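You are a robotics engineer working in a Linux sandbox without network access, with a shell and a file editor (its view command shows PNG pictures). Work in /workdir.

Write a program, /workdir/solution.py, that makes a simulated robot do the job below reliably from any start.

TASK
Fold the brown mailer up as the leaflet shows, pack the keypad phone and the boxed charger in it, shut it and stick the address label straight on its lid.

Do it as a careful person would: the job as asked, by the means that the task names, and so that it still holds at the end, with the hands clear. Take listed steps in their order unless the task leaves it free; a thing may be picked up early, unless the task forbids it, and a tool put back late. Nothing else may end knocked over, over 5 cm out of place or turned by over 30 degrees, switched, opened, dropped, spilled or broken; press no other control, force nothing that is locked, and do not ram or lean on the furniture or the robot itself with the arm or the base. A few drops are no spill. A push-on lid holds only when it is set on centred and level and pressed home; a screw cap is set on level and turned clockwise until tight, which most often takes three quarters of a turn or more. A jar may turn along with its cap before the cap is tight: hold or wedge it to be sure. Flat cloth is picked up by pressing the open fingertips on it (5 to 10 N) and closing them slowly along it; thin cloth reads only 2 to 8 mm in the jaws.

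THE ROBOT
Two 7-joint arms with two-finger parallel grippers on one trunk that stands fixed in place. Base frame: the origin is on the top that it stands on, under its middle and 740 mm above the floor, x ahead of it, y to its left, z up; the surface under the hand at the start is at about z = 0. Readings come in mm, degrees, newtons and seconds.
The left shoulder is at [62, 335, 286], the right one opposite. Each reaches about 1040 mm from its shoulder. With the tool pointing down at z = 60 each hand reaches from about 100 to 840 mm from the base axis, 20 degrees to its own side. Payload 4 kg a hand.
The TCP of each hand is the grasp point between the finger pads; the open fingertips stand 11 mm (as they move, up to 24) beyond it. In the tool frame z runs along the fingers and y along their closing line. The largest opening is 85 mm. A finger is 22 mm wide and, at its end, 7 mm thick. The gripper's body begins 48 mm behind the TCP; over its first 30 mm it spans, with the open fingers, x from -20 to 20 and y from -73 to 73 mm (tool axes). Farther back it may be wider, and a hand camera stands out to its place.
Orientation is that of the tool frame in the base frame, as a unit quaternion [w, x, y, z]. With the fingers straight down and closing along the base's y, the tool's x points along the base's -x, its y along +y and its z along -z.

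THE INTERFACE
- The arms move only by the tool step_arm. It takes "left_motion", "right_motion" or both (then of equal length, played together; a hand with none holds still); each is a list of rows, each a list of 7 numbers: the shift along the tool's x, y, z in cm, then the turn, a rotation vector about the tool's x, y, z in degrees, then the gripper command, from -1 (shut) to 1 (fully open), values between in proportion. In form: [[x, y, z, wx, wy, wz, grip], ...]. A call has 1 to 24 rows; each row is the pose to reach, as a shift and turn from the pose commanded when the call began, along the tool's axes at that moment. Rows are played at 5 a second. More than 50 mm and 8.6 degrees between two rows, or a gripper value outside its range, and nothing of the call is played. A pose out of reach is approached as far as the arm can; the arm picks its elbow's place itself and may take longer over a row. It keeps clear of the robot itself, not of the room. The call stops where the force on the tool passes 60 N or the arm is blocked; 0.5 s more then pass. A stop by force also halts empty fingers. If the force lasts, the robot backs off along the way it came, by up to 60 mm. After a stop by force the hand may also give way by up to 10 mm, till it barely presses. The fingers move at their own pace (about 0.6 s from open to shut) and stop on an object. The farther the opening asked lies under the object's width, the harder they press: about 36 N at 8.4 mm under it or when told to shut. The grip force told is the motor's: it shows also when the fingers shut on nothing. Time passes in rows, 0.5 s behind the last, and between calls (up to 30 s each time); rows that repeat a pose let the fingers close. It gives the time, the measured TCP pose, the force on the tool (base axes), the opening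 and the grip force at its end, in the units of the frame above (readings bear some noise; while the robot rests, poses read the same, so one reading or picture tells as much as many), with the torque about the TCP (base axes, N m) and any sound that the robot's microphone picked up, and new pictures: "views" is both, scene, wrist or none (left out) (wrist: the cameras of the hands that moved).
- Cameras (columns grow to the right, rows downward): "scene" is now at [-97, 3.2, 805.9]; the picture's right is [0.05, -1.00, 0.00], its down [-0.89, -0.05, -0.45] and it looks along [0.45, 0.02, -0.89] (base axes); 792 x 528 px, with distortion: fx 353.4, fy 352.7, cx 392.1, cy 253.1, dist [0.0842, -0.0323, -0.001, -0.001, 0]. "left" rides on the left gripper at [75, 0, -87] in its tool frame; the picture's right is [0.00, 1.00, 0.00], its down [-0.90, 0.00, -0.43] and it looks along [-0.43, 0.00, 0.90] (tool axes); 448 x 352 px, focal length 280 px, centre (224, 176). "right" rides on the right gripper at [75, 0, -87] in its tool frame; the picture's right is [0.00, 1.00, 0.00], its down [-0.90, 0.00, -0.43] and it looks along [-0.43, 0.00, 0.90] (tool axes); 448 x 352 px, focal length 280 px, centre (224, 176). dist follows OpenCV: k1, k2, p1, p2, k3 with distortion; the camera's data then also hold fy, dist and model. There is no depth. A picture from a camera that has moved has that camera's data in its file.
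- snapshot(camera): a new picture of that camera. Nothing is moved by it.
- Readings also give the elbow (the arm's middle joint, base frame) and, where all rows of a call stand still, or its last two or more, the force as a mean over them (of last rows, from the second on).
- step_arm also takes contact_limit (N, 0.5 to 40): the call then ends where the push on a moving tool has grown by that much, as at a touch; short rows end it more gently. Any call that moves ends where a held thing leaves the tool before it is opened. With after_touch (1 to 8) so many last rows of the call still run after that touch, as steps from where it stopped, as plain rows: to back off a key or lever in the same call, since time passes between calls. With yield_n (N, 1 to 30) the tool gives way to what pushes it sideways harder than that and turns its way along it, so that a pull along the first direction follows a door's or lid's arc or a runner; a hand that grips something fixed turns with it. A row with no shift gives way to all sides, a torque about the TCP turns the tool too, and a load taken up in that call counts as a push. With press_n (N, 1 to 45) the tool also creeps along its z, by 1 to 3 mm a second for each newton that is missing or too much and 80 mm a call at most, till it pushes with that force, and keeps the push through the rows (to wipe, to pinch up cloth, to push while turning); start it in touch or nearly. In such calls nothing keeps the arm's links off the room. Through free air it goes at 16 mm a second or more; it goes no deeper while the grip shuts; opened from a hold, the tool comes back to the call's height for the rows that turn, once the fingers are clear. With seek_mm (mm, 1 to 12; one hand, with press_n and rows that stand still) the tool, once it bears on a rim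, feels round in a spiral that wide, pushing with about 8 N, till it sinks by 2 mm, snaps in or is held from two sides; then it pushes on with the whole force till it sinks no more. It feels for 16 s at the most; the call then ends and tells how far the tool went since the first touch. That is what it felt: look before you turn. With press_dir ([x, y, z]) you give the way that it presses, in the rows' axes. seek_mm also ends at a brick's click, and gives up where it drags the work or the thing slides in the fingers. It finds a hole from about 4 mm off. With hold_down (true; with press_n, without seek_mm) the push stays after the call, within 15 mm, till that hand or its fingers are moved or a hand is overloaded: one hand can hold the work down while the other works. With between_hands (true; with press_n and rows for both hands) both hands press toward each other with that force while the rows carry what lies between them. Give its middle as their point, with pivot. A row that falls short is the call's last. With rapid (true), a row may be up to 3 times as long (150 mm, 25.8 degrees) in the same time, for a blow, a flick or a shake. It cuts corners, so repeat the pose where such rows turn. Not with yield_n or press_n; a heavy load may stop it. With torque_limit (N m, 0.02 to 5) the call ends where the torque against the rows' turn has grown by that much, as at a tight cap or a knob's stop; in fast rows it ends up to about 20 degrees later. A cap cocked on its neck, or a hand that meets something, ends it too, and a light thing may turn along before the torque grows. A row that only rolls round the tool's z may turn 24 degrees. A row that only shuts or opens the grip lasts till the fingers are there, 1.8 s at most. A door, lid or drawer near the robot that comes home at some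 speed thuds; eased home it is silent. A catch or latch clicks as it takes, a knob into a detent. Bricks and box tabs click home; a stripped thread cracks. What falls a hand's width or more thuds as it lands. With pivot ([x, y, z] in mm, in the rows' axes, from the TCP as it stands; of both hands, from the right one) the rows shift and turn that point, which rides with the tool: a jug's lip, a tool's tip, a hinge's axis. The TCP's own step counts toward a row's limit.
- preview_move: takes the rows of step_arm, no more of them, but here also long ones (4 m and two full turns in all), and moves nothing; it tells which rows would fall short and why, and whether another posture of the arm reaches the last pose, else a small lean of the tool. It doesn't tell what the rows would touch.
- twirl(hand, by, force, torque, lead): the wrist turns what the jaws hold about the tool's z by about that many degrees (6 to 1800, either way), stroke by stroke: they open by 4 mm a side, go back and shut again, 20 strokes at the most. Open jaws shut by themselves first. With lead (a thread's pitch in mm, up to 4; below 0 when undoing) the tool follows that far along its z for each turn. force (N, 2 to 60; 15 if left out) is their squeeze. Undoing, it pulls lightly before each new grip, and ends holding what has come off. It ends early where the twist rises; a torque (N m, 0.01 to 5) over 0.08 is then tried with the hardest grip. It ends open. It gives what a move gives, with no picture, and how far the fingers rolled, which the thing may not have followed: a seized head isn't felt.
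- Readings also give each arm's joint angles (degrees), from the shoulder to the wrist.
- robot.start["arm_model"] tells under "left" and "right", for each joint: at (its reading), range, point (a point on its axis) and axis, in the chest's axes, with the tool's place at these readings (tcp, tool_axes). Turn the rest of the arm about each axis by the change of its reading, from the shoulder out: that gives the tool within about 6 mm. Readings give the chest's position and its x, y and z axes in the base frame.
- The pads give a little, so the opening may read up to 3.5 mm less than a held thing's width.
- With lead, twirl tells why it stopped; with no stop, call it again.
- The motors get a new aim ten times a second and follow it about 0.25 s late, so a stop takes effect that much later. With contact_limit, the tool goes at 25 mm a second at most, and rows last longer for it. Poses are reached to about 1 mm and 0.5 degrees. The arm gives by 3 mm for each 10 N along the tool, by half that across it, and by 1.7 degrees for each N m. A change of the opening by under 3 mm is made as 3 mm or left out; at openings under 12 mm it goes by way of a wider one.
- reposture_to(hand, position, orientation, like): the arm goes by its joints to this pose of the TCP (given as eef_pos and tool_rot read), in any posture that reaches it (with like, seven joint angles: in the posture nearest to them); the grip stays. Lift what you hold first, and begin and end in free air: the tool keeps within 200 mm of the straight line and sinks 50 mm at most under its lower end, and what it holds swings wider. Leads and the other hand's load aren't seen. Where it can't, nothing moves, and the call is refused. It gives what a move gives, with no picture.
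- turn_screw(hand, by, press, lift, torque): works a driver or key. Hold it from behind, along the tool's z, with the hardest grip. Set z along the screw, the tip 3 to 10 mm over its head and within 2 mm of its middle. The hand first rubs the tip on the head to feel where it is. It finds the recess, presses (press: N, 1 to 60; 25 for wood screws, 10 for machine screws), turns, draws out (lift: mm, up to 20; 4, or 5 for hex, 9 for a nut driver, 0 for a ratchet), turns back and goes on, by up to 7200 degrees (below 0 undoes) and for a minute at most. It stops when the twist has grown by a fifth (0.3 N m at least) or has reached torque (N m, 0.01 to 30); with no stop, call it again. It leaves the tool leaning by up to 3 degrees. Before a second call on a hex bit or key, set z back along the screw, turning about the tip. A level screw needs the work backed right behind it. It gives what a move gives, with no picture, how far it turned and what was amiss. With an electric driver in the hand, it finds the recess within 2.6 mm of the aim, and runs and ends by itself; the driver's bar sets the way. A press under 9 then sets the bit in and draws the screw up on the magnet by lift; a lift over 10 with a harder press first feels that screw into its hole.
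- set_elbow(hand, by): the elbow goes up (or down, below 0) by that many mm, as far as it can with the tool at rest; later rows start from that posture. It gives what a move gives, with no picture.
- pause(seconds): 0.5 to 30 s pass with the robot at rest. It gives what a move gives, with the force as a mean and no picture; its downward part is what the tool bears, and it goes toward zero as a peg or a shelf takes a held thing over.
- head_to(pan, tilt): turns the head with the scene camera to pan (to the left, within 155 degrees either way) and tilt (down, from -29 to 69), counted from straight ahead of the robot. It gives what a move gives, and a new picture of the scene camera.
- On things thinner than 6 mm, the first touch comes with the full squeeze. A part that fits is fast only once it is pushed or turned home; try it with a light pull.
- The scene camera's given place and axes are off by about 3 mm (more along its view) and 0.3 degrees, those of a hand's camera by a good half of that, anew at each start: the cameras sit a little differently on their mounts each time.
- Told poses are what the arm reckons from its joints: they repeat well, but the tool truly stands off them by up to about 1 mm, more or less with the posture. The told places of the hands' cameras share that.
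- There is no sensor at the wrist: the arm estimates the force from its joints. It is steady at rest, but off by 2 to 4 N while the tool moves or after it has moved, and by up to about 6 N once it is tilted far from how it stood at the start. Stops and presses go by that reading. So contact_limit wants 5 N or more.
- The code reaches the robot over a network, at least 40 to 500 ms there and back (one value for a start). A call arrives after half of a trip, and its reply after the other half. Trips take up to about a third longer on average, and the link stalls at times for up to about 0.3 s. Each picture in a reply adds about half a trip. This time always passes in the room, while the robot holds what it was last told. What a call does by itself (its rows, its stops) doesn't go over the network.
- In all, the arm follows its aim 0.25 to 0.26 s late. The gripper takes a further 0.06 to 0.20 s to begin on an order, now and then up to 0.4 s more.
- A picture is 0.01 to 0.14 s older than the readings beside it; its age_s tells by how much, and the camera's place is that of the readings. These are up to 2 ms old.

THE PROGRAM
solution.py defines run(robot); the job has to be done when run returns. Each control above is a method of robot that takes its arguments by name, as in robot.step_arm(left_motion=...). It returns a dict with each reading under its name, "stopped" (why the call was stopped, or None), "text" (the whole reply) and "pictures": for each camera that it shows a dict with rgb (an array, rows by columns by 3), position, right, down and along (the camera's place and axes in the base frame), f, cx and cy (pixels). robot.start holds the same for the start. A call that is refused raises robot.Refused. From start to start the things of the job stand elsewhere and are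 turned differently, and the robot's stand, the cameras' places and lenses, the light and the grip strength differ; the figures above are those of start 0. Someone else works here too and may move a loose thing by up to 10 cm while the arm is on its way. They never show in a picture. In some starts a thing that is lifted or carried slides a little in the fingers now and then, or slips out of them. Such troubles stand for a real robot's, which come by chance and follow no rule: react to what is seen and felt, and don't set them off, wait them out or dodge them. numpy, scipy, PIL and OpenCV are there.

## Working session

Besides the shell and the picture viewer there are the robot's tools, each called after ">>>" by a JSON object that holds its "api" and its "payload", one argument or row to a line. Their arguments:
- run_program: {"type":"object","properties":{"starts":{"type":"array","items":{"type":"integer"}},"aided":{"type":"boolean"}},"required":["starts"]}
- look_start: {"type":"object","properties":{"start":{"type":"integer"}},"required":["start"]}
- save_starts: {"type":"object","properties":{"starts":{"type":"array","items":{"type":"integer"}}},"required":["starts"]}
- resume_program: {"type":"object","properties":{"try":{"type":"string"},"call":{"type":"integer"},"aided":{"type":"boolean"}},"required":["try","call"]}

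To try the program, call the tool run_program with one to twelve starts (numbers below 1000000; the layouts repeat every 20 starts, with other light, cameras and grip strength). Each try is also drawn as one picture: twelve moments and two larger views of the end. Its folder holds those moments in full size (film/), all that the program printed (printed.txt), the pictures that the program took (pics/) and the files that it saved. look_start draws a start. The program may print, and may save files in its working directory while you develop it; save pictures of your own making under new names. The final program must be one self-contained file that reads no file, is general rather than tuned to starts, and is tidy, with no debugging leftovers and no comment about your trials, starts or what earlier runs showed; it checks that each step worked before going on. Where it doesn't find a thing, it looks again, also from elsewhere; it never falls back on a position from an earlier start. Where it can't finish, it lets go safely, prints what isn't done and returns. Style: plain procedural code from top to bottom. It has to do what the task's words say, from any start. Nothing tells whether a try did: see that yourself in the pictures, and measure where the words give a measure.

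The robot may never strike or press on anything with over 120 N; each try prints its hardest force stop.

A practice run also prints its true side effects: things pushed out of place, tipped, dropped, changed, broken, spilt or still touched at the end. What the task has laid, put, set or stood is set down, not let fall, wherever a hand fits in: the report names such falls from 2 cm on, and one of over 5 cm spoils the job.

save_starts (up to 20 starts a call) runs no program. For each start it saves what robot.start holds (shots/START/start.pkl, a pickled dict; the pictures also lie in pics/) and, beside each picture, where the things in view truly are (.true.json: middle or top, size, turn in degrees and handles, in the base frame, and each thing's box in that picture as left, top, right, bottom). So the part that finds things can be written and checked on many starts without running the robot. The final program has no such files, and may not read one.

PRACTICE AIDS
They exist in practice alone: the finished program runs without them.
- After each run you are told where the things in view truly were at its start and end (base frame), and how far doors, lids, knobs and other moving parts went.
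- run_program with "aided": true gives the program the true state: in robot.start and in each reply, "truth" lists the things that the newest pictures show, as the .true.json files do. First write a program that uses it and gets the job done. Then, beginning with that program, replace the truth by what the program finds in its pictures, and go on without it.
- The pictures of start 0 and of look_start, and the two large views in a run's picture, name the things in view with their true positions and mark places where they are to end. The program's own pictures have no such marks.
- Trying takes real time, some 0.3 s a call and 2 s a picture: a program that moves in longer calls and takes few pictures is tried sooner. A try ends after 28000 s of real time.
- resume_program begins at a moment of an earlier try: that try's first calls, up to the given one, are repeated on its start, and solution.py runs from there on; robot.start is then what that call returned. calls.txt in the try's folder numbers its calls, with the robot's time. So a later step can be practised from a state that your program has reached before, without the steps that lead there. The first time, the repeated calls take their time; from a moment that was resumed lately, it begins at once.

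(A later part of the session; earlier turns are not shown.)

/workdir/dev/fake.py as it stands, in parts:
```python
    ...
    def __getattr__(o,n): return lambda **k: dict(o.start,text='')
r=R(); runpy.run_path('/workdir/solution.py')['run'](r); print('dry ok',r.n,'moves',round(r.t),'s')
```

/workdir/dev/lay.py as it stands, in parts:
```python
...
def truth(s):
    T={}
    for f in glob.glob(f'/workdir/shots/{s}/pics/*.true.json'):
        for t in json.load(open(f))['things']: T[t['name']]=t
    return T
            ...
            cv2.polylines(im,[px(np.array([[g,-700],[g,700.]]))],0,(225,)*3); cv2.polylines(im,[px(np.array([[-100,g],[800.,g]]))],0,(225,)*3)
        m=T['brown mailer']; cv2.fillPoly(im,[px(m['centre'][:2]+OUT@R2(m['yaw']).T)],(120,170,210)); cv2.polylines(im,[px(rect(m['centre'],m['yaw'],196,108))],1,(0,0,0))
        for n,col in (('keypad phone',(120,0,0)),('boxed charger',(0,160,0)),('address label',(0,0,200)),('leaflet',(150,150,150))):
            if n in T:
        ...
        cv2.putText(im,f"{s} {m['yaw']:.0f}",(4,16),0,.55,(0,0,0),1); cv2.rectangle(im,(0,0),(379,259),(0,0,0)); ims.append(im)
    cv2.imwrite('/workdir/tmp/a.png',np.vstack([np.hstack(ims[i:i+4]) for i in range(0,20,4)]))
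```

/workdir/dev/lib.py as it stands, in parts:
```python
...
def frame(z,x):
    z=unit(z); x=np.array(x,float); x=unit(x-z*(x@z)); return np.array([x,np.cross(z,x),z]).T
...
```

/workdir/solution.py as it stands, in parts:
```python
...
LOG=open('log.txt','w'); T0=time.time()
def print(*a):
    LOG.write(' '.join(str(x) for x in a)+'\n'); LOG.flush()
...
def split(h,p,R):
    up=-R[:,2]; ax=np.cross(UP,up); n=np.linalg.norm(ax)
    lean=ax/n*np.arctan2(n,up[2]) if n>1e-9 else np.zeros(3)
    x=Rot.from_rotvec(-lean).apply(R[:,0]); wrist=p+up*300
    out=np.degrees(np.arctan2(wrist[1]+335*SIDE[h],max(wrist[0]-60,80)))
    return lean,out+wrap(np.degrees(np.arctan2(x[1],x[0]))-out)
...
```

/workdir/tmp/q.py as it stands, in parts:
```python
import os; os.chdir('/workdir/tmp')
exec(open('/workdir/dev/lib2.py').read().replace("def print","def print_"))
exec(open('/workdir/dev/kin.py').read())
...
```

```bash
cd /workdir
cat > dev/p0_head.py <<'EOF'
import cv2
import numpy as np
from scipy.spatial.transform import Rotation

UP = np.array([0.0, 0.0, 1.0])
HANDS = {"left": 1, "right": -1}
OTHER = {"left": "right", "right": "left"}

state = {}


class Trouble(Exception):
    """A step did not go as it should."""
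EOF
cat > dev/p1_geom.py <<'EOF'


# ------------------------------------------------------------------ geometry

def vec(*values):
    return np.array(values, float)


def unit(v):
    return np.asarray(v, float) / np.linalg.norm(v)


def cos_sin(degrees):
    return np.cos(np.radians(degrees)), np.sin(np.radians(degrees))


def wrap(degrees, period=360):
    return (degrees + period / 2) % period - period / 2


def turn(axis, degrees):
    return Rotation.from_rotvec(np.multiply.outer(np.radians(degrees), unit(axis))).as_matrix()


def yawed(degrees):
    return turn(UP, degrees)


def angle_between(a, b):
    return np.degrees(Rotation.from_matrix(a.T @ b).magnitude())


def placed(spot, points):
    """Points given in the frame of a spot (x, y, yaw), in the base frame."""
    return np.asarray(points, float) @ yawed(spot[2]).T + [spot[0], spot[1], 0]


def tool(camera, lean_u=0, lean_v=0):
    """Fingers down, the camera toward an azimuth, the hand's body leaned toward +u and +v."""
    lean = Rotation.from_rotvec(np.radians([-lean_v, lean_u, 0])).as_matrix()
    return lean @ yawed(camera) @ np.diag([1.0, -1.0, -1.0])


def reach(width):
    """How far the fingertips stand beyond the TCP."""
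    return np.sqrt(57.5 ** 2 - (width / 2 - 5.7) ** 2) - 33.3


def tips(point, R, width=0, y=0):
    """The pose that puts the fingertips' plane, at y along the closing line, on a point."""
    return np.asarray(point, float) - R @ vec(0, y, reach(width)), R, width


def on(spot, pose):
    return placed(spot, pose[0]), yawed(spot[2]) @ pose[1], pose[2]


def shifted(pose, by):
    return pose[0] + by, pose[1], pose[2]


def raised(pose, z):
    return shifted(pose, UP * max(0, z - pose[0][2]))


def opened(pose, width):
    return pose[0], pose[1], width


# ------------------------------------------------------- arms and obstacles

SHOULDER = vec(60, 330, 286)
UPPER_ARM, FOREARM, HAND = 421, 314, 310
HAND_BALLS = np.array([[0, 0, 10, 12], [0, 0, -10, 16], [0, 16, -32, 20], [0, -16, -32, 20], [0, 42, -66, 26],
                       [0, -42, -66, 26], [0, 0, -100, 42], [0, 0, -150, 45], [0, 0, -200, 47], [0, 0, -255, 47],
                       [0, 0, -310, 55], [75, 0, -95, 28], [45, 0, -185, 38]], float)


def posture(hand, p, R):
    """Joint angles, elbow and wrist with the elbow straight up; p and R may be stacks of poses."""
    mirror = vec(1, HANDS[hand], 1)
    p, R = p * mirror, R * np.outer(mirror, mirror)
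    span = p - R[..., 2] * HAND - SHOULDER
    length = np.clip(np.linalg.norm(span, axis=-1), 120, UPPER_ARM + FOREARM - 1)
    heading = np.degrees(np.arctan2(span[..., 1], span[..., 0]))
    bend = np.degrees(np.arccos((length ** 2 - UPPER_ARM ** 2 - FOREARM ** 2) / (2 * UPPER_ARM * FOREARM)))
    pitch = np.degrees(np.arctan2(np.hypot(span[..., 0], span[..., 1]), span[..., 2])
                       - np.arccos((UPPER_ARM ** 2 + length ** 2 - FOREARM ** 2) / (2 * UPPER_ARM * length)))
    W = np.swapaxes(yawed(heading) @ turn([0, 1, 0], pitch + bend), -1, -2) @ R @ yawed(180)
    wrist = np.degrees([np.arctan2(W[..., 1, 2], W[..., 0, 2]), np.arccos(np.clip(W[..., 2, 2], -1, 1)),
                        np.arctan2(W[..., 2, 1], -W[..., 2, 0])])
    elbow = SHOULDER + (yawed(heading) @ turn([0, 1, 0], pitch))[..., 2] * UPPER_ARM
    return np.stack([-heading, pitch, 0 * pitch, bend, *wrist], -1), elbow * mirror, (SHOULDER + span) * mirror


def body(hand, pose):
    """Balls (centres, radii) that cover an arm, and its margin to the joints' ends in about mm."""
    p, R = pose[:2]
    q, elbow, wrist = posture(hand, p, R)
    shoulder = SHOULDER * [1, HANDS[hand], 1]
    links = [shoulder + (elbow - shoulder) * t for t in (0.4, 0.6, 0.8, 1)]
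    links += [elbow + (wrist - elbow) * t for t in (0.2, 0.4, 0.6, 0.8)]
    balls = p[..., None, :] + HAND_BALLS[:, :3] @ np.swapaxes(R, -1, -2)
    margin = np.min([6 * (144 - q[..., 3]), 2 * (q[..., 3] - 20), 3 * (q[..., 5] - 5), 3 * (114 - q[..., 5]),
                     2 * (150 - abs(q[..., 4])), 1.5 * (165 - abs(q[..., 6]))], axis=0)
    return np.concatenate([balls, np.stack(links, -2)], -2), np.r_[HAND_BALLS[:, 3], [52] * 8], margin


def solid(spot, planes):
    """A convex obstacle from planes (nx, ny, nz, offset) given in the frame of a spot."""
    planes = np.array(planes, float)
    normals = planes[:, :3] @ yawed(spot[2]).T
    return normals, planes[:, 3] + normals @ vec(spot[0], spot[1], 0)


def block(spot, size):
    a, b = size[0] / 2, size[1] / 2
    return solid(spot, [[1, 0, 0, a], [-1, 0, 0, a], [0, 1, 0, b], [0, -1, 0, b], [0, 0, 1, size[2]]])


def distance(points, solids):
    gaps = [(points @ normals.T - offsets).max(-1) for normals, offsets in solids]
    return np.min(gaps, axis=0) if gaps else np.full(points.shape[:-1], 1e3)


def furniture():
    """What must not be touched: the walls, the leaflet, the label's feeder and the robot's own stand."""
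    mat = state["mat"]
    feeder = (*placed(state["label"], [0, 25, 0])[:2], state["label"][2])
    return [solid(mat, [[-1, 0, 0, -315]]), solid(mat, [[0, -1, 0, -610]]),
            solid(mat, [[-0.94, 0, 0.34, -85], [0, -1, 0, -120], [0, 0, 1, 270]]),
            block(feeder, (122, 144, 78)), block((-10, 0, 0), (110, 90, 900)),
            block((60, 330, 0), (96, 96, 200)), block((60, -330, 0), (96, 96, 200))]


def clearance(poses, solids):
    """The least room that arms in these poses have: to the solids, to each other and in their joints."""
    arms = [body(hand, pose) for hand, pose in poses.items()]
    gaps = [np.minimum(margin, (distance(centres, solids) - radii).min(-1)) for centres, radii, margin in arms]
    if len(arms) == 2:
        (a, ra, _), (b, rb, _) = arms
        gaps.append((np.linalg.norm(a[..., :, None, :] - b[..., None, :, :], axis=-1) - ra[:, None] - rb).min((-1, -2)))
    return np.min(np.broadcast_arrays(*gaps), axis=0)
EOF
cat > dev/p2_move.py <<'EOF'


# -------------------------------------------------------------------- motion

def call(control, **arguments):
    reply = getattr(state["robot"], control)(**arguments)
    if "left_eef_pos" in reply:
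        state["reading"] = reply
    return reply


def measured(hand):
    w, x, y, z = state["reading"][hand + "_tool_rot"]
    return vec(*state["reading"][hand + "_eef_pos"]), Rotation.from_quat([x, y, z, w]).as_matrix()


def force(hand):
    return vec(*state["reading"][hand + "_force"])


def width(hand):
    return state["reading"][hand + "_width"]


def aim(hand):
    """The pose and opening that the hand was last told."""
    return state["aim"][hand]


def blend(a, b, t):
    spin = Rotation.from_matrix(a[1].T @ b[1]).as_rotvec()
    return a[0] + (b[0] - a[0]) * t, a[1] @ Rotation.from_rotvec(spin * t).as_matrix(), a[2] + (b[2] - a[2]) * t


def row(start, pose):
    shift = start[1].T @ (pose[0] - start[0]) / 10
    spin = np.degrees(Rotation.from_matrix(start[1].T @ pose[1]).as_rotvec())
    return [*map(float, shift), *map(float, spin), float(np.clip(pose[2] / 42.5 - 1, -1, 1))]


def move(ways, mm=45, degrees=8, may_stop=False, **options):
    """Take each hand through its list of poses, in step with the other."""
    paths = {hand: [aim(hand)] for hand in ways}
    for k in range(max(map(len, ways.values()))):
        legs = {hand: (paths[hand][-1], way[min(k, len(way) - 1)]) for hand, way in ways.items()}
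        count = max(max(np.linalg.norm(b[0] - a[0]) / mm, angle_between(a[1], b[1]) / degrees) for a, b in legs.values())
        count = max(1, int(np.ceil(count - 1e-6)))
        for hand, (a, b) in legs.items():
            paths[hand] += [blend(a, b, (i + 1) / count) for i in range(count)]
    for first in range(1, max(map(len, paths.values())), 24):
        parts = {hand: path[first:first + 24] for hand, path in paths.items()}
        reply = call("step_arm", **{hand + "_motion": [row(aim(hand), pose) for pose in part]
                                    for hand, part in parts.items()}, **options)
        short = reply["stopped"] or "out of reach" in reply["text"]
        for hand, part in parts.items():
            state["aim"][hand] = (*measured(hand), part[-1][2]) if short else part[-1]
        if short and may_stop and reply["stopped"]:
            return True
        if short:
            raise Trouble(reply["stopped"] or "a pose was out of reach")
    return False


def fly(ways):
    move(ways, mm=75, degrees=12, rapid=True)


def swing(hand, pose):
    """Go by the joints to a pose, with the elbow up."""
    x, y, z, w = map(float, Rotation.from_matrix(pose[1]).as_quat())
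    reply = call("reposture_to", hand=hand, position=[float(v) for v in pose[0]], orientation=[w, x, y, z],
                 like=[float(v) for v in posture(hand, *pose[:2])[0]])
    state["aim"][hand] = (*(measured(hand) if reply["stopped"] else pose[:2]), aim(hand)[2])
    if reply["stopped"]:
        raise Trouble(reply["stopped"])


def elbow_astray(hand):
    return np.linalg.norm(posture(hand, *aim(hand)[:2])[1] - state["reading"][hand + "_elbow"]) > 70


def rest_pose(hand, R=None):
    return vec(330, 235 * HANDS[hand], 270), tool(0) if R is None else R, 0


def roll(a, b):
    """How far the tool turns about its own axis between two orientations."""
    return abs(np.degrees(Rotation.from_matrix(a.T @ b).as_rotvec()[2]))


def travel(goals, z=200):
    """Lift, cross at a safe height and come down on the goals. Large rolls are made at the hand's own side."""
    for hand, goal in goals.items():
        if roll(aim(hand)[1], goal[1]) > 35:
            camera = np.degrees(np.arctan2(goal[1][1, 0], goal[1][0, 0]))
            fly({hand: [raised(aim(hand), z), raised((rest_pose(hand)[0], *aim(hand)[1:]), z)]})
            swing(hand, rest_pose(hand, tool(camera)))
    fly({hand: [raised(aim(hand), z), raised(goal, z)] for hand, goal in goals.items()})
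    for hand in goals:
        if elbow_astray(hand):
            swing(hand, aim(hand))
    fly({hand: [goal] for hand, goal in goals.items()})


def pause(seconds):
    call("pause", seconds=seconds)
EOF
cat > dev/p4_fold.py <<'EOF'


# ------------------------------------------------------------------- folding

FRONT, BACK = -90, 90
BLANK_HALF = [(0, -54), (144, -58), (168, -56), (200, -52), (231, -49), (231, 0), (231, 49), (200, 52), (168, 56),
              (144, 58), (144, 98), (141, 163), (141, 196), (87, 215), (80, 270), (45, 279), (0, 279)]
OUTLINE = np.array([(side * u, v, 0) for side in (1, -1) for u, v in BLANK_HALF], float)
BAR = np.r_[OUTLINE[OUTLINE[:, 1] < 60], [(u, 150, 130) for u in (-141, -70, 0, 70, 141)]]


def box(pose):
    """A pose in the mailer's frame, in the base frame."""
    return on(state["box"], pose)


def corner_drop(R):
    """How far the lowest corner of the shut fingertips lies under their middle."""
    return 11 * abs(R[2, 0]) + 7.5 * abs(R[2, 1])


def half_extent(direction, R):
    return 11 * abs(direction @ R[:, 0]) + 7.5 * abs(direction @ R[:, 1])


def hold_pose(u, v, R, gap=0):
    return tips([u, v, 3 + gap + corner_drop(R)], R)


def hold(hand, u, v, R, newtons=35):
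    """Press the card down on the table with the shut fingertips."""
    touch = box(hold_pose(u, v, R))
    give = touch[1] @ np.diag([0.25, 0.25, 0.43]) @ touch[1].T @ -UP
    move({hand: [touch, shifted(touch, give * newtons)]}, mm=12)
    missing = newtons - force(hand)[2]
    if abs(missing) > 8:
        move({hand: [shifted(aim(hand), give * np.clip(missing, -15, 25))]}, mm=6)
    rep(hand, 'hold')
    if force(hand)[2] < newtons / 2:
        raise Trouble("the holding hand found no support")


def let_go(hand):
    move({hand: [shifted(aim(hand), UP * 26)]}, mm=13)


def pusher(hinge, out, angle, length, overlap, R, opening=0, y=0):
    """The pose in which a fingertip bears on the outside of a panel that stands at this angle."""
    c, s = cos_sin(angle)
    along, normal, finger = out * c + UP * s, out * s - UP * c, -R[:, 2]
    edge = hinge + along * length + normal * 1.5
    if finger @ normal < 0:
        across = unit(out - finger * (out @ finger))
        point = edge - finger * overlap + across * half_extent(across, R)
    else:
        point = edge - along * overlap + normal * half_extent(normal, R)
    point[2] = max(point[2], 1.5 + corner_drop(R))
    return tips(point, R, opening, y)


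def on_edge(hinge, out, angle, radius, R):
    """The pose in which the fingertips' inner corner is on an arc round a crease."""
    c, s = cos_sin(angle)
    return tips(hinge * [1, 1, 0] + out * (half_extent(out, R) + radius * c) + UP * (radius * s - 0.5 + corner_drop(R)), R)


def peel(hand, hinge, out, length, R, newtons, angle):
    """Lift a flat panel by the friction on its edge, far enough for its crease to take a set."""
    def arc(a, radius):
        return box(on_edge(hinge, out, a, radius, R))

    outward = yawed(state["box"][2]) @ out
    move({hand: [shifted(arc(0, length + 9), UP * 4), arc(0, length + 9)]}, mm=25)
    idle = force(hand) @ outward
    radius = length - newtons / 1.6
    move({hand: [arc(0, length + 1), arc(0, radius), arc(0, radius)]}, mm=12)
    rep(hand, 'preload')
    move({hand: [arc(a, radius) for a in np.linspace(0, angle, 11)[1:]]})
    rep(hand, 'peeled'); snap(hand)
    move({hand: [arc(angle, length + 20)]}, mm=15)
    snap(hand, 'free')


def scoop(hand, hinge, out, length, R, last, overlap=12, dwell=6):
    """Get under a panel that is off the table, push it over to an angle and let the crease set."""
    clear = hinge + out * (length + 24)
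    high = raised(tips(clear, R), (yawed(-state["box"][2]) @ aim(hand)[0])[2])
    angles = [a for a in range(10, last - 5, 15)] + [last]
    way = [high, tips(clear + UP * (2 + corner_drop(R)), R)] + [pusher(hinge, out, a, length, overlap, R) for a in angles]
    move({hand: [box(pose) for pose in way]})
    rep(hand, 'over'); snap(hand)
    pause(dwell)
    move({hand: [box(pusher(hinge, out, a, length, overlap, R)) for a in np.linspace(last, last / 2, 5)[1:]]})
    snap(hand, 'free')


def plan_front_wall():
    """Choose hands, places and leans for raising the front wall wherever the blank lies."""
    out, solids, options = vec(0, -1, 0), furniture() + loose_solids(), []
    for worker in HANDS:
        for u in (-70, -30, 30, 70):
            for camera in (FRONT, BACK, 0, 180):
                R, hinge = tool(camera), vec(u, -54, 1.5)
                work = [box(on_edge(hinge, out, 0, 87, R))] + [box(pusher(hinge, out, a, 63, 12, R)) for a in (60, 141)]
                work = [np.array(part)[:, None] for part in zip(*work)]
                holds = [(u, 22, tool(c, 32 * cos_sin(toward)[0], 32 * cos_sin(toward)[1]))
                         for toward in (30, 60, 90, 120, 150) for c in range(0, 360, 30)]
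                holding = [np.array(part)[None] for part in zip(*[box(hold_pose(*h)) for h in holds])]
                room = clearance({worker: work, OTHER[worker]: holding}, solids).min(0)
                rolls = abs(wrap(camera + state["box"][2])) + np.degrees(np.arccos(holding[1][0, :, 0, 0]))
                score = np.minimum(room, 30) - rolls / 30
                options.append((score.max(), worker, hinge, R, holds[score.argmax()], room[score.argmax()]))
    best = max(options, key=lambda option: option[0])
    print('front plan', best[1], best[2], best[3][:, 0], best[4][2][:, 0], -best[4][2][:, 2], 'room', best[5], 'score', best[0])
    return best[1:5]


def raise_front_wall():
    worker, hinge, R, holding = plan_front_wall()
    holder, out = OTHER[worker], vec(0, -1, 0)
    travel({holder: box(hold_pose(*holding, gap=15)), worker: box(shifted(on_edge(hinge, out, 0, 80, R), UP * 25))})
    hold(holder, *holding)
    peel(worker, hinge, out, 63, R, 17, 50)
    scoop(worker, hinge, out, 63, R, 141)
    let_go(holder)


def wall_grip(opening, z=28):
    return tips([0, -56, z], tool(0), opening)


def spots_grid(yaw):
    xs, ys = np.meshgrid(np.arange(170, 560, 15.0), np.arange(-330, 331, 15.0))
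    return np.c_[xs.ravel(), ys.ravel(), 0 * xs.ravel()], yawed(yaw)


def room_at(origins, turning, outline, stances, solids):
    """The least room for the card and for the hands' stances, at each of many origins."""
    gaps = [distance(origins[:, None] + outline @ turning.T, solids).min(1)]
    for stance in stances:
        gaps.append(clearance({hand: (origins + turning @ pose[0], turning @ pose[1]) for hand, pose in stance.items()}, solids))
    return np.min(gaps, axis=0)


def choose_spot(yaw, swerves, outline, stances):
    """The spot near a yaw at which the card and the hands' stances have the most room."""
    options = []
    for swerve in swerves:
        origins, turning = spots_grid(yaw + swerve)
        room = room_at(origins, turning, outline, stances, furniture())
        loose = room_at(origins, turning, outline, stances, loose_solids())
        score = np.minimum(room, 35) + 0.15 * np.clip(loose, -20, 25) - abs(swerve) / 6 - np.hypot(origins[:, 0] - 400, origins[:, 1]) / 40
        options.append((score.max(), (*origins[score.argmax(), :2], yaw + swerve), room[score.argmax()], loose[score.argmax()]))
    best = max(options, key=lambda option: option[0])
    print('spot', np.array(best[1]), 'room', round(best[2]), 'loose', round(best[3]))
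    return best[1]


def plan_slide(start, goal, outline):
    """The hand and the row of spots through which the mailer slides best from one spot to another."""
    options = []
    for hand, low in (("left", -215), ("right", -125)):
        first = (start[2] - low) % 360 + low
        steps = int(abs(goal[2] - first) // 15) + 2
        yaws = np.r_[[first] * 2, np.linspace(first, goal[2], steps), [goal[2]] * 2]
        origins = spots_grid(0)[0]
        hops = ((origins[:, None] - origins) ** 2).sum(-1) / 40
        cost, links = ((origins[:, :2] - start[:2]) ** 2).sum(1) / 40, []
        for yaw in yaws:
            stances = [{hand: wall_grip(0)}]
            hard, soft = (room_at(origins, yawed(yaw), outline, stances, s) for s in (furniture(), loose_solids()))
            cost = cost + np.maximum(0, 25 - hard) ** 2 * 4 + np.clip(20 - soft, 0, 30) ** 2 / 4
            links.append((cost + hops).argmin(1))
            reached, cost = cost, (cost + hops).min(1)
        reached = reached + ((origins[:, :2] - goal[:2]) ** 2).sum(1) / 40
        index = [reached.argmin()]
        for link in links[-2::-1]:
            index.insert(0, link[index[0]])
        options.append((reached.min(), hand, [(*origins[i, :2], yaw) for i, yaw in zip(index, yaws)] + [goal]))
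    best = min(options, key=lambda option: option[0])
    print('slide', best[1], 'cost', round(best[0]), 'hard', round(min(distance(placed(s, outline), furniture()).min() for s in best[2])),
          'soft', round(min(distance(placed(s, outline), loose_solids()).min() for s in best[2])))
    return best[1:]


def slide(goal, outline):
    """Take the mailer by its front wall and slide it to a spot."""
    hand, spots = plan_slide(state["box"], goal, outline)
    travel({OTHER[hand]: rest_pose(OTHER[hand], aim(OTHER[hand])[1])}, z=120)
    travel({hand: box(wall_grip(40, 80))})
    move({hand: [box(wall_grip(40)), box(opened(wall_grip(0), 40))]}, mm=25)
    move({hand: [box(wall_grip(0))]})
    rep(hand, 'grip'); snap(hand)
    for i in range(0, len(spots), 4):
        move({hand: [on(spot, wall_grip(0, 29)) for spot in spots[i:i + 4]]}, mm=30, degrees=4)
        rep(hand, 'slid')
    state["box"] = goal
    move({hand: [opened(aim(hand), 36)]})
    move({hand: [box(wall_grip(36, 100))]})
    snap(hand)


def lid_stances():
    out = vec(0, 1, 0)
    return [{"left": on_edge(vec(0, 221.4, 1.5), out, 0, 85, tool(0)), "right": hold_pose(0, 150, tool(0, 0, -32))},
            {"left": pusher(vec(0, 221.4, 1.5), out, 141, 57.6, 12, tool(0)), "right": hold_pose(0, 150, tool(0, 0, -32))},
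            {"left": pusher(vec(0, 54, 1.5), out, 95, 167, 20, tool(0, 0, 20)), "right": hold_pose(0, -10, tool(0, 0, -10))}]


def side_stances():
    return [{hand: tips([255 * s, 0, 0], tool(FRONT)), OTHER[hand]: hold_pose(-45 * s, -15, tool(FRONT, -25 * s, -10))}
            for hand, s in HANDS.items()] + [
            {hand: tips([130 * s, v, 30], tool(FRONT, 10 * s, lean))} for hand, s in HANDS.items() for v, lean in ((-75, 0), (70, -30))] + [
            {hand: tips([130 * s, 70, 125], tool(FRONT, 45 * s, -20))} for hand, s in HANDS.items()]
EOF
cat > dev/dbg.py <<'EOF'


import time
np.set_printoptions(precision=1,suppress=True,linewidth=200)
LOG=open('log.txt','w'); T0=time.time(); TR={}
def print(*a):
    LOG.write(' '.join(' '.join(str(x) for x in a).split())+'\n'); LOG.flush()
_call=call
def call(control,**k):
    r=_call(control,**k); state['n']=state.get('n',0)+1; note(r)
    extra=[l for l in r.get('text','').split('\n') if l and not l.startswith(('time','left_','right_','chest','head','left joints','right joints','stops so far','hardest'))]
    if extra and control!='snapshot': print(f"#{state['n']} {control}",extra)
    if control=='reposture_to': print(f"#{state['n']} swing",k['hand'],'t',r['time'])
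    return r
def note(r):
    for e in r.get('truth') or []: TR[e['name'].replace('brown mailer ','')]=e
def angles(r):
    t=r.get('truth') or []
    ab=lambda n:''.join(w[0] for w in n.split()[2:]).upper() if len(n.split())>3 else n.split()[2]
    s=' '.join(f"{ab(e['name'])}={e['now']:.0f}" for e in sorted(t,key=lambda e:e['name']) if 'now' in e and abs(e['now'])>1.4)
    for e in t:
        if e['name']=='brown mailer': s+=f" | {e['centre']} {e['yaw']} t{e['tilt']}"
    return s
def snap(cam,tag=''):
    r=call('snapshot',camera=cam); print(f"#{state['n']} snap",cam,tag,angles(r)); return r
def rep(h,tag=''):
    p,R=measured(h); p=p+R[:,2]*reach(width(h)); b=state['box']; B=yawed(b[2]); r=state['reading']
    print(f"#{state['n']} {tag} {h} tip",B.T@(p-[b[0],b[1],0]),'F',B.T@force(h),'w',width(h),'q',np.array(r[h+'_joint angles']).round().astype(int),'t',r['time'])
def tspot(n): e=TR[n]; return (*e['centre'][:2],e['yaw'])
def truebox():
    state['box']=tspot('brown mailer')
def loose_solids():
    return [block(state[n],SIZES[n]) for n in SIZES if n in state]
SIZES={'phone':(112,47,16),'charger':(74,44,24)}
def begin(robot,n=0):
    state.update(robot=robot,reading=robot.start,aim={},n=n); note(robot.start)
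    for h in HANDS: w=width(h); state['aim'][h]=(*measured(h),0. if w<4 else min(w,85.))
    for k,n in (('box','brown mailer'),('phone','keypad phone'),('charger','boxed charger'),('label','address label')):
        if n in TR: state[k]=tspot(n)
EOF
cat > dev/mk.sh <<'EOF'
#!/bin/bash
cd /workdir; cat dev/p[0-8]_*.py dev/dbg.py "$@" > solution.py; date
EOF
cat > tmp/plan.py <<'EOF'
import os,sys,time; os.chdir('/workdir/tmp'); sys.path.insert(0,'/workdir/dev')
exec(open('/workdir/solution.py').read().replace("def print","def print_"))
from lay import truth
MATS=[(324,0,-45),(436,84,0),(420,36,0),(384,-28,0),(428,28,0),(428,224,0),(432,-168,0),(400,68,-45),(440,24,0),(432,-68,0),(432,24,0),(432,-68,0),(440,-76,0),(428,-72,0),(428,-76,0),(440,24,0),(436,24,0),(432,-172,0),(428,-76,0),(440,124,0)]
for s in [int(a) for a in sys.argv[1:]] or range(20):
    T=truth(s); t=time.time(); state['mat']=MATS[s]
    for k,n in (('box','brown mailer'),('phone','keypad phone'),('charger','boxed charger'),('label','address label')): state[k]=(*T[n]['centre'][:2],T[n]['yaw'])
    print('==',s,state['box']); plan_front_wall()
    a=choose_spot(0,range(-45,31,15),OUTLINE,lid_stances()); plan_slide(state['box'],a,OUTLINE)
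    b=choose_spot(90,range(-30,21,10),BAR,side_stances()); plan_slide(a,b,BAR)
print(round(time.time()-t,1))
EOF
dev/mk.sh; python3 tmp/plan.py 2>&1 | tr -s ' ' | paste -s -d'||||||' | sed 's/|*==/\n/g' | cut -c1-330
```

```text
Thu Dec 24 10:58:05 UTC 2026

 0 (214.0, 145.0, -125.0)|Traceback (most recent call last):| File "/workdir/tmp/plan.py", line 8, in <module>| print('
',s,state['box']); plan_front_wall()| ~~~~~~~~~~~~~~~^^| File "<string>", line 371, in plan_front_wall| File "<string>", line 151, in clearance| File "<string>", line 112, in body| File "<string>", line 102, in posture| File "<string>", line 39, in yawed| File "<string>", line 35, in turn| File "scipy/spatial/transform/_rotation
```

```bash
cd /workdir && python3 - <<'EOF'
s=open('dev/p1_geom.py').read()
s=s.replace('''    return Rotation.from_rotvec(np.multiply.outer(np.radians(degrees), unit(axis))).as_matrix()
''','''    cross = np.cross(np.eye(3), unit(axis))
    c, s = cos_sin(degrees)
    return np.eye(3) + np.multiply.outer(s, cross) + np.multiply.outer(1 - c, cross @ cross)
''')
open('dev/p1_geom.py','w').write(s)
EOF
dev/mk.sh; python3 tmp/plan.py 2>&1 | tr -s ' ' | paste -s -d'||||||' | sed 's/|*==/\n/g' | cut -c1-330
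```

```text
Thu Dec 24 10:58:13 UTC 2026

 0 (214.0, 145.0, -125.0)|front plan right [-30. -54. 1.5] [-1. 0. 0.] [-0.4 0.8 -0.5] [-0.5 0.3 0.8] room -23.010313983761392 score -25.801173946876784|spot [305. 0. 0.] room -30 loose -30|slide left cost 6385 hard -30 soft -16|spot [335. 285. 90.] room 43 loose 26|slide left cost 976 hard 21 soft 3
 1 (349.0, 45.0, 157.0)|front plan left [-30. -54. 1.5] [ 0. -1. 0.] [ 0.1 0.9 -0.5] [-0.3 0.5 0.8] room 30.811347161836068 score 23.966600215875836|spot [395. 0. 0.] room -30 loose -30|slide right cost 280 hard 8 soft 1|spot [335. 165. 80.] room 37 loose -11|slide left cost 219 hard 27 soft -11
 2 (334.0, 13.0, -115.0)|front plan right [ 30. -54. 1.5] [ 0. -1. 0.] [ 0.1 0.9 -0.5] [-0.3 0.5 0.8] room 30.811347161836082 score 23.52748229537759|spot [395. 0. 0.] room -30 loose -30|slide left cost 445 hard -24 soft 3|spot [320. 195. 80.] room 35 loose -21|slide left cost 277 hard 24 soft -21
 3 (355.0, -53.0, -69.0)|front plan left [-30. -54. 1.5] [ 0. -1. 0.] [-0.1 0.9 -0.5] [0.3 0.5 0.8] room 30.811347161836096 score 23.48252925593102|spot [365. 0. 0.] room -30 loose -30|slide left cost 450 hard -30 soft -16|spot [ 395. -165. 110.] room 36 loose 43|slide right cost 286 hard 24 soft 40
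 4 (258.0, 10.0, -80.0)|front plan right [ 30. -54. 1.5] [0. 1. 0.] [0.5 0.9 0. ] [-0.5 0.3 0.8] room 2.9237070644646437 score 1.923707064464644|spot [395. 0. 0.] room -30 loose -30|slide left cost 153 hard -17 soft 17|spot [320. 195. 80.] room 35 loose -16|slide left cost 367 hard 27 soft -16
 5 (344.0, 218.0, -84.0)|front plan right [ 70. -54. 1.5] [ 0. -1. 0.] [ 0.1 0.9 -0.5] [-0.3 0.5 0.8] room 30.811347161836025 score 23.287682122937394|spot [395. 0. 0.] room -30 loose -30|slide left cost 264 hard -8 soft 160|spot [455. -45. 90.] room 40 loose 62|slide left cost 344 hard 25 soft 222
 6 (347.0, -177.0, -128.0)|front plan left [ 70. -54. 1.5] [ 0. -1. 0.] [-0.5 0.8 -0.3] [0.3 0.5 0.8] room 21.585216773087907 score 16.322341416297842|spot [395. -75. 0.] room -30 loose -30|slide left cost 1276 hard -29 soft -16|spot [ 410. -300. 90.] room 46 loose 25|slide right cost 326 hard 29 soft 72
 7 (287.0, 155.0, 9.0)|front plan right [ 30. -54. 1.5] [ 0. -1. 0.] [-0.1 0.9 -0.5] [0.3 0.5 0.8] room 30.811347161836053 score 23.908427239904274|spot [395. 0. 0.] room -30 loose -30|slide left cost 322 hard -26 soft 8|spot [380. 135. 90.] room 35 loose 16|slide left cost 349 hard 23 soft 15
 8 (434.0, 13.0, 87.0)|front plan left [-70. -54. 1.5] [ 0. -1. 0.] [ 0. 0.8 -0.5] [0. 0.5 0.8] room 33.87037655817698 score 24.970848053702355|spot [395. 0. 0.] room -30 loose -30|slide left cost 579 hard -5 soft -3|spot [ 470. -120. 100.] room 41 loose 70|slide left cost 306 hard 23 soft 90
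 9 (289.0, -53.0, 6.0)|front plan right [ 30. -54. 1.5] [ 0. -1. 0.] [ 1. -0. -0.] [0. 0.5 0.8] room 7.7347910757017075 score 4.734791075701707|spot [395. 0. 0.] room -30 loose -30|slide left cost 310 hard -16 soft -4|spot [350. 75. 90.] room 20 loose -16|slide left cost 342 hard 24 soft -16
 10 (242.0, 54.0, -56.0)|front plan left [ 70. -54. 1.5] [ 0. -1. 0.] [ 0.4 0.7 -0.5] [0.3 0.5 0.8] room 19.494375999937688 score 13.553620457990888|spot [395. 0. 0.] room -30 loose -30|slide left cost 284 hard -13 soft 6|spot [410. -90. 90.] room 35 loose 45|slide left cost 167 hard 24 soft 130
 11 (255.0, -46.0, 162.0)|front plan left [-70. -54. 1.5] [ 0. -1. 0.] [ 0.1 0.9 -0.5] [-0.3 0.5 0.8] room 30.811347161836053 score 23.944790250769422|spot [395. 0. 0.] room -30 loose -30|slide right cost 797 hard -16 soft 1|spot [365. 45. 90.] room 27 loose 4|slide left cost 409 hard 24 soft 4
 12 (241.0, 40.0, -173.0)|front plan left [-70. -54. 1.5] [ 0. -1. 0.] [-1. 0. -0.] [0. 0.5 0.8] room 1.4167807552994063 score -2.0498859113672596|spot [395. 0. 0.] room -30 loose -30|slide right cost 1061 hard -12 soft -2|spot [365. 30. 90.] room 28 loose -3|slide left cost 422 hard 28 soft -3
 13 (331.0, 20.0, -179.0)|front plan left [-70. -54. 1.5] [ 0. -1. 0.] [-0.5 0.7 -0.5] [0. 0.5 0.8] room 21.454252744447388 score 16.44913970396156|spot [395. 0. 0.] room -30 loose -30|slide right cost 510 hard -19 soft -16|spot [365. 0. 90.] room 25 loose -12|slide left cost 236 hard 25 soft -12
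 14 (274.0, -85.0, -14.0)|front plan right [ 70. -54. 1.5] [ 0. -1. 0.] [ 1. -0. -0.] [0. 0.5 0.8] room 6.000422210699413 score 2.06708887736608|spot [395. 0. 0.] room -30 loose -30|slide left cost 176 hard -19 soft -10|spot [365. 60. 90.] room 25 loose 16|slide left cost 225 hard 25 soft 16
 15 (488.0, 41.0, 98.0)|front plan left [-30. -54. 1.5] [ 0. -1. 0.] [-0.9 -0.4 0.3] [0. 0.5 0.8] room 10.033955366861619 score 7.8577076806693125|spot [395. 0. 0.] room -30 loose -30|slide left cost 1113 hard -5 soft -20|spot [ 440. -105. 100.] room 43 loose 57|slide left cost 397 hard 24 soft 22
 16 (400.0, 33.0, -102.0)|front plan left [ 70. -54. 1.5] [ 0. -1. 0.] [-0.1 0.9 -0.5] [0.3 0.5 0.8] room 30.811347161836025 score 23.456170040930747|spot [395. 0. 0.] room -30 loose -30|slide left cost 644 hard -9 soft 25|spot [410. -90. 90.] room 36 loose 45|slide left cost 212 hard 24 soft 114
 17 (397.0, -177.0, -111.0)|front plan left [ 30. -54. 1.5] [ 0. -1. 0.] [-0.1 0.9 -0.5] [0.3 0.5 0.8] room 30.811347161835997 score 23.643167601967377|spot [380. -75. 0.] room -30 loose -30|slide left cost 1027 hard -29 soft -13|spot [ 410. -120. 110.] room 36 loose 36|slide right cost 291 hard 24 soft 28
 18 (441.0, -66.0, 104.0)|front plan right [-70. -54. 1.5] [ 0. -1. 0.] [ 0. 0.8 -0.5] [0. 0.5 0.8] room 33.87037655817694 score 24.687604456891567|spot [395. 0. 0.] room -30 loose -30|slide left cost 1135 hard -19 soft 3|spot [ 380. -105. 100.] room 37 loose 32|slide left cost 210 hard 24 soft 18
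 19 (315.0, 219.0, 65.0)|front plan right [ 70. -54. 1.5] [ 0. -1. 0.] [ 0.4 0.8 -0.5] [0.5 0.3 0.8] room 9.422313630690823 score 4.448925183040602|spot [395. 0. 0.] room -30 loose -30|slide left cost 748 hard 17 soft 104|spot [410. 15. 90.] room 41 loose 46|slide left cost 101 hard 28 soft 205|4.5
```

```bash
cd /workdir && python3 - <<'EOF'
s=open('dev/p4_fold.py').read()
a=s.index('def lid_stances'); b=s.index('def side_stances')
s=s[:a]+'''def lid_stances():
    out, flap, wall = vec(0, 1, 0), vec(0, 221.4, 1.5), vec(0, 54, 1.5)
    return [{"left": on_edge(flap, out, 0, 85, tool(0)), "right": hold_pose(0, 135, tool(0, 0, -30))},
            {"left": pusher(flap, out, 141, 57.6, 12, tool(0, 0, 20)), "right": hold_pose(0, 135, tool(0, 0, -30))},
            {"left": pusher(wall, out, 70, 167, 20, tool(0, 0, 20)), "right": hold_pose(0, 0, tool(0))}]


'''+s[b:]
s=s.replace("[(u, 150, 130) for u in (-141, -70, 0, 70, 141)]]","[(u, v, 0.7 * (v - 54)) for u in (-141, -70, 0, 70, 141) for v in (120, 190)]]")
open('dev/p4_fold.py','w').write(s)
EOF
dev/mk.sh; sed -i 's/^print(round.*//' tmp/plan.py; cat >> tmp/plan.py <<'EOF'
    if len(sys.argv)>1:
        w,hinge,R,H=plan_front_wall(); out=vec(0,-1,0)
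        for h,P in [(w,on_edge(hinge,out,0,87,R)),(w,pusher(hinge,out,141,63,12,R)),(OTHER[w],hold_pose(*H))]:
            c,r,m=body(h,box(P)); print(h,box(P)[0],posture(h,*box(P)[:2])[0],'margin',round(m),[round((distance(c,[o])-r).min()) for o in furniture()+loose_solids()],'both',clearance({h:box(P),OTHER[w]:box(hold_pose(*H))},[]))
EOF
python3 tmp/plan.py 2>&1 | grep -v front | tr -s ' ' | paste -s -d'||||||' | sed 's/|*==/\n/g' | cut -c1-330;  python3 tmp/plan.py 0 12 | grep margin
```

```text
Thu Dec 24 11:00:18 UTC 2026

 0 (214.0, 145.0, -125.0)|spot [275. 165. 0.] room 8 loose 8|slide left cost 5786 hard 11 soft -16|spot [335. 285. 90.] room 37 loose 26|slide left cost 525 hard 20 soft 2
 1 (349.0, 45.0, 157.0)|spot [395. -30. 0.] room 8 loose 8|slide right cost 285 hard 23 soft 1|spot [335. 165. 80.] room 37 loose -11|slide left cost 286 hard 33 soft -11
 2 (334.0, 13.0, -115.0)|spot [350. 0. 0.] room 8 loose 8|slide left cost 361 hard 18 soft 3|spot [320. 195. 80.] room 35 loose -21|slide left cost 270 hard 23 soft -21
 3 (355.0, -53.0, -69.0)|spot [320. -90. 0.] room 8 loose 7|slide left cost 260 hard 13 soft 44|spot [350. -60. 100.] room 17 loose 17|slide left cost 124 hard 18 soft 20
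 4 (258.0, 10.0, -80.0)|spot [365. 0. 0.] room 8 loose 8|slide left cost 108 hard 12 soft 17|spot [320. 195. 80.] room 35 loose -16|slide left cost 354 hard 23 soft -16
 5 (344.0, 218.0, -84.0)|spot [380. 15. 0.] room 8 loose 8|slide left cost 242 hard 13 soft 160|spot [350. 285. 90.] room 36 loose 40|slide left cost 206 hard 24 soft 68
 6 (347.0, -177.0, -128.0)|spot [ 305. -105. 0.] room 8 loose 8|slide left cost 1134 hard 8 soft -2|spot [ 380. -105. 100.] room 37 loose 3|slide left cost 518 hard 20 soft 3
 7 (287.0, 155.0, 9.0)|spot [350. -15. 0.] room 8 loose 8|slide left cost 209 hard 16 soft 39|spot [380. 135. 90.] room 35 loose 16|slide left cost 236 hard 23 soft 15
 8 (434.0, 13.0, 87.0)|spot [380. 0. 0.] room 8 loose 8|slide left cost 557 hard 9 soft -3|spot [365. 180. 90.] room 34 loose -8|slide left cost 196 hard 24 soft -8
 9 (289.0, -53.0, 6.0)|spot [ 350. -105. 0.] room 8 loose 8|slide left cost 55 hard 25 soft 11|spot [350. 75. 90.] room 20 loose -16|slide left cost 270 hard 29 soft -16
 10 (242.0, 54.0, -56.0)|spot [365. -15. 0.] room 8 loose 8|slide left cost 234 hard 15 soft 6|spot [ 485. -135. 110.] room 35 loose 52|slide right cost 188 hard 24 soft 135
 11 (255.0, -46.0, 162.0)|spot [365. -15. 0.] room 8 loose 8|slide right cost 735 hard 11 soft 1|spot [365. 45. 90.] room 27 loose 4|slide left cost 374 hard 24 soft 4
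 12 (241.0, 40.0, -173.0)|spot [365. -30. 0.] room 8 loose 8|slide right cost 971 hard 18 soft 6|spot [365. 30. 90.] room 28 loose -3|slide left cost 355 hard 28 soft -3
 13 (331.0, 20.0, -179.0)|spot [320. -15. 0.] room 8 loose 2|slide right cost 403 hard 11 soft 2|spot [365. 0. 90.] room 25 loose -12|slide left cost 163 hard 24 soft -12
 14 (274.0, -85.0, -14.0)|spot [365. -45. 0.] room 8 loose 8|slide left cost 75 hard 9 soft 20|spot [365. 60. 90.] room 25 loose 16|slide left cost 160 hard 24 soft 16
 15 (488.0, 41.0, 98.0)|spot [380. -15. 0.] room 8 loose 8|slide left cost 1080 hard 9 soft -20|spot [335. 180. 80.] room 39 loose 12|slide left cost 192 hard 25 soft 18
 16 (400.0, 33.0, -102.0)|spot [365. -15. 0.] room 8 loose 8|slide left cost 582 hard 19 soft 18|spot [335. 165. 80.] room 37 loose 30|slide left cost 146 hard 25 soft 30
 17 (397.0, -177.0, -111.0)|spot [ 365. -120. 0.] room 8 loose 8|slide left cost 926 hard 12 soft -13|spot [ 410. -120. 110.] room 36 loose 36|slide right cost 208 hard 26 soft 39
 18 (441.0, -66.0, 104.0)|spot [ 365. -105. 0.] room 8 loose 8|slide left cost 805 hard 12 soft 4|spot [ 380. -105. 100.] room 37 loose 32|slide left cost 123 hard 23 soft 18
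 19 (315.0, 219.0, 65.0)|spot [395. 0. 0.] room 8 loose 8|slide left cost 748 hard 17 soft 104|spot [485. -30. 110.] room 39 loose 48|slide left cost 60 hard 24 soft 217
right [109.6 254.8  23.4] [ 85.2  54.5   0.   74.5   0.   51.1 -30.2] margin 109 [305, 480, 319, 243, -14, -23, 132, 310, 249] both 0.12158357696449684
right [216.2 180.1  62.3] [ 73.   45.4   0.   86.5   0.   48.2 -18. ] margin 129 [273, 457, 255, 259, 33, 52, 152, 185, 180] both -1.842117111218272
left [260.7 162.3  30.3] [ 15.7  42.4   0.  123.  -29.8  44.   16.3] margin 117 [363, 331, 166, 284, 182, 136, 393, 83, 103] both 117.10727963432949
left [292.  199.4  23.4] [  29.4   31.7    0.   140.1    0.     8.2 -126.4] margin 10 [395, 195, 189, 458, 146, 116, 426, 1, 39] both 9.69414062159048
left [308.1  68.1  64.1] [  46.6   30.1    0.   121.4    0.    28.4 -143.6] margin 32 [379, 213, 188, 330, 108, 157, 295, 82, 107] both 10.81724312933867
right [314.7  14.1  27.3] [  33.4   41.7    0.   129.3 -101.9   29.    73.3] margin 72 [332, 493, 136, 156, 141, 241, 160, 132, 223] both 72.08038781597632
```

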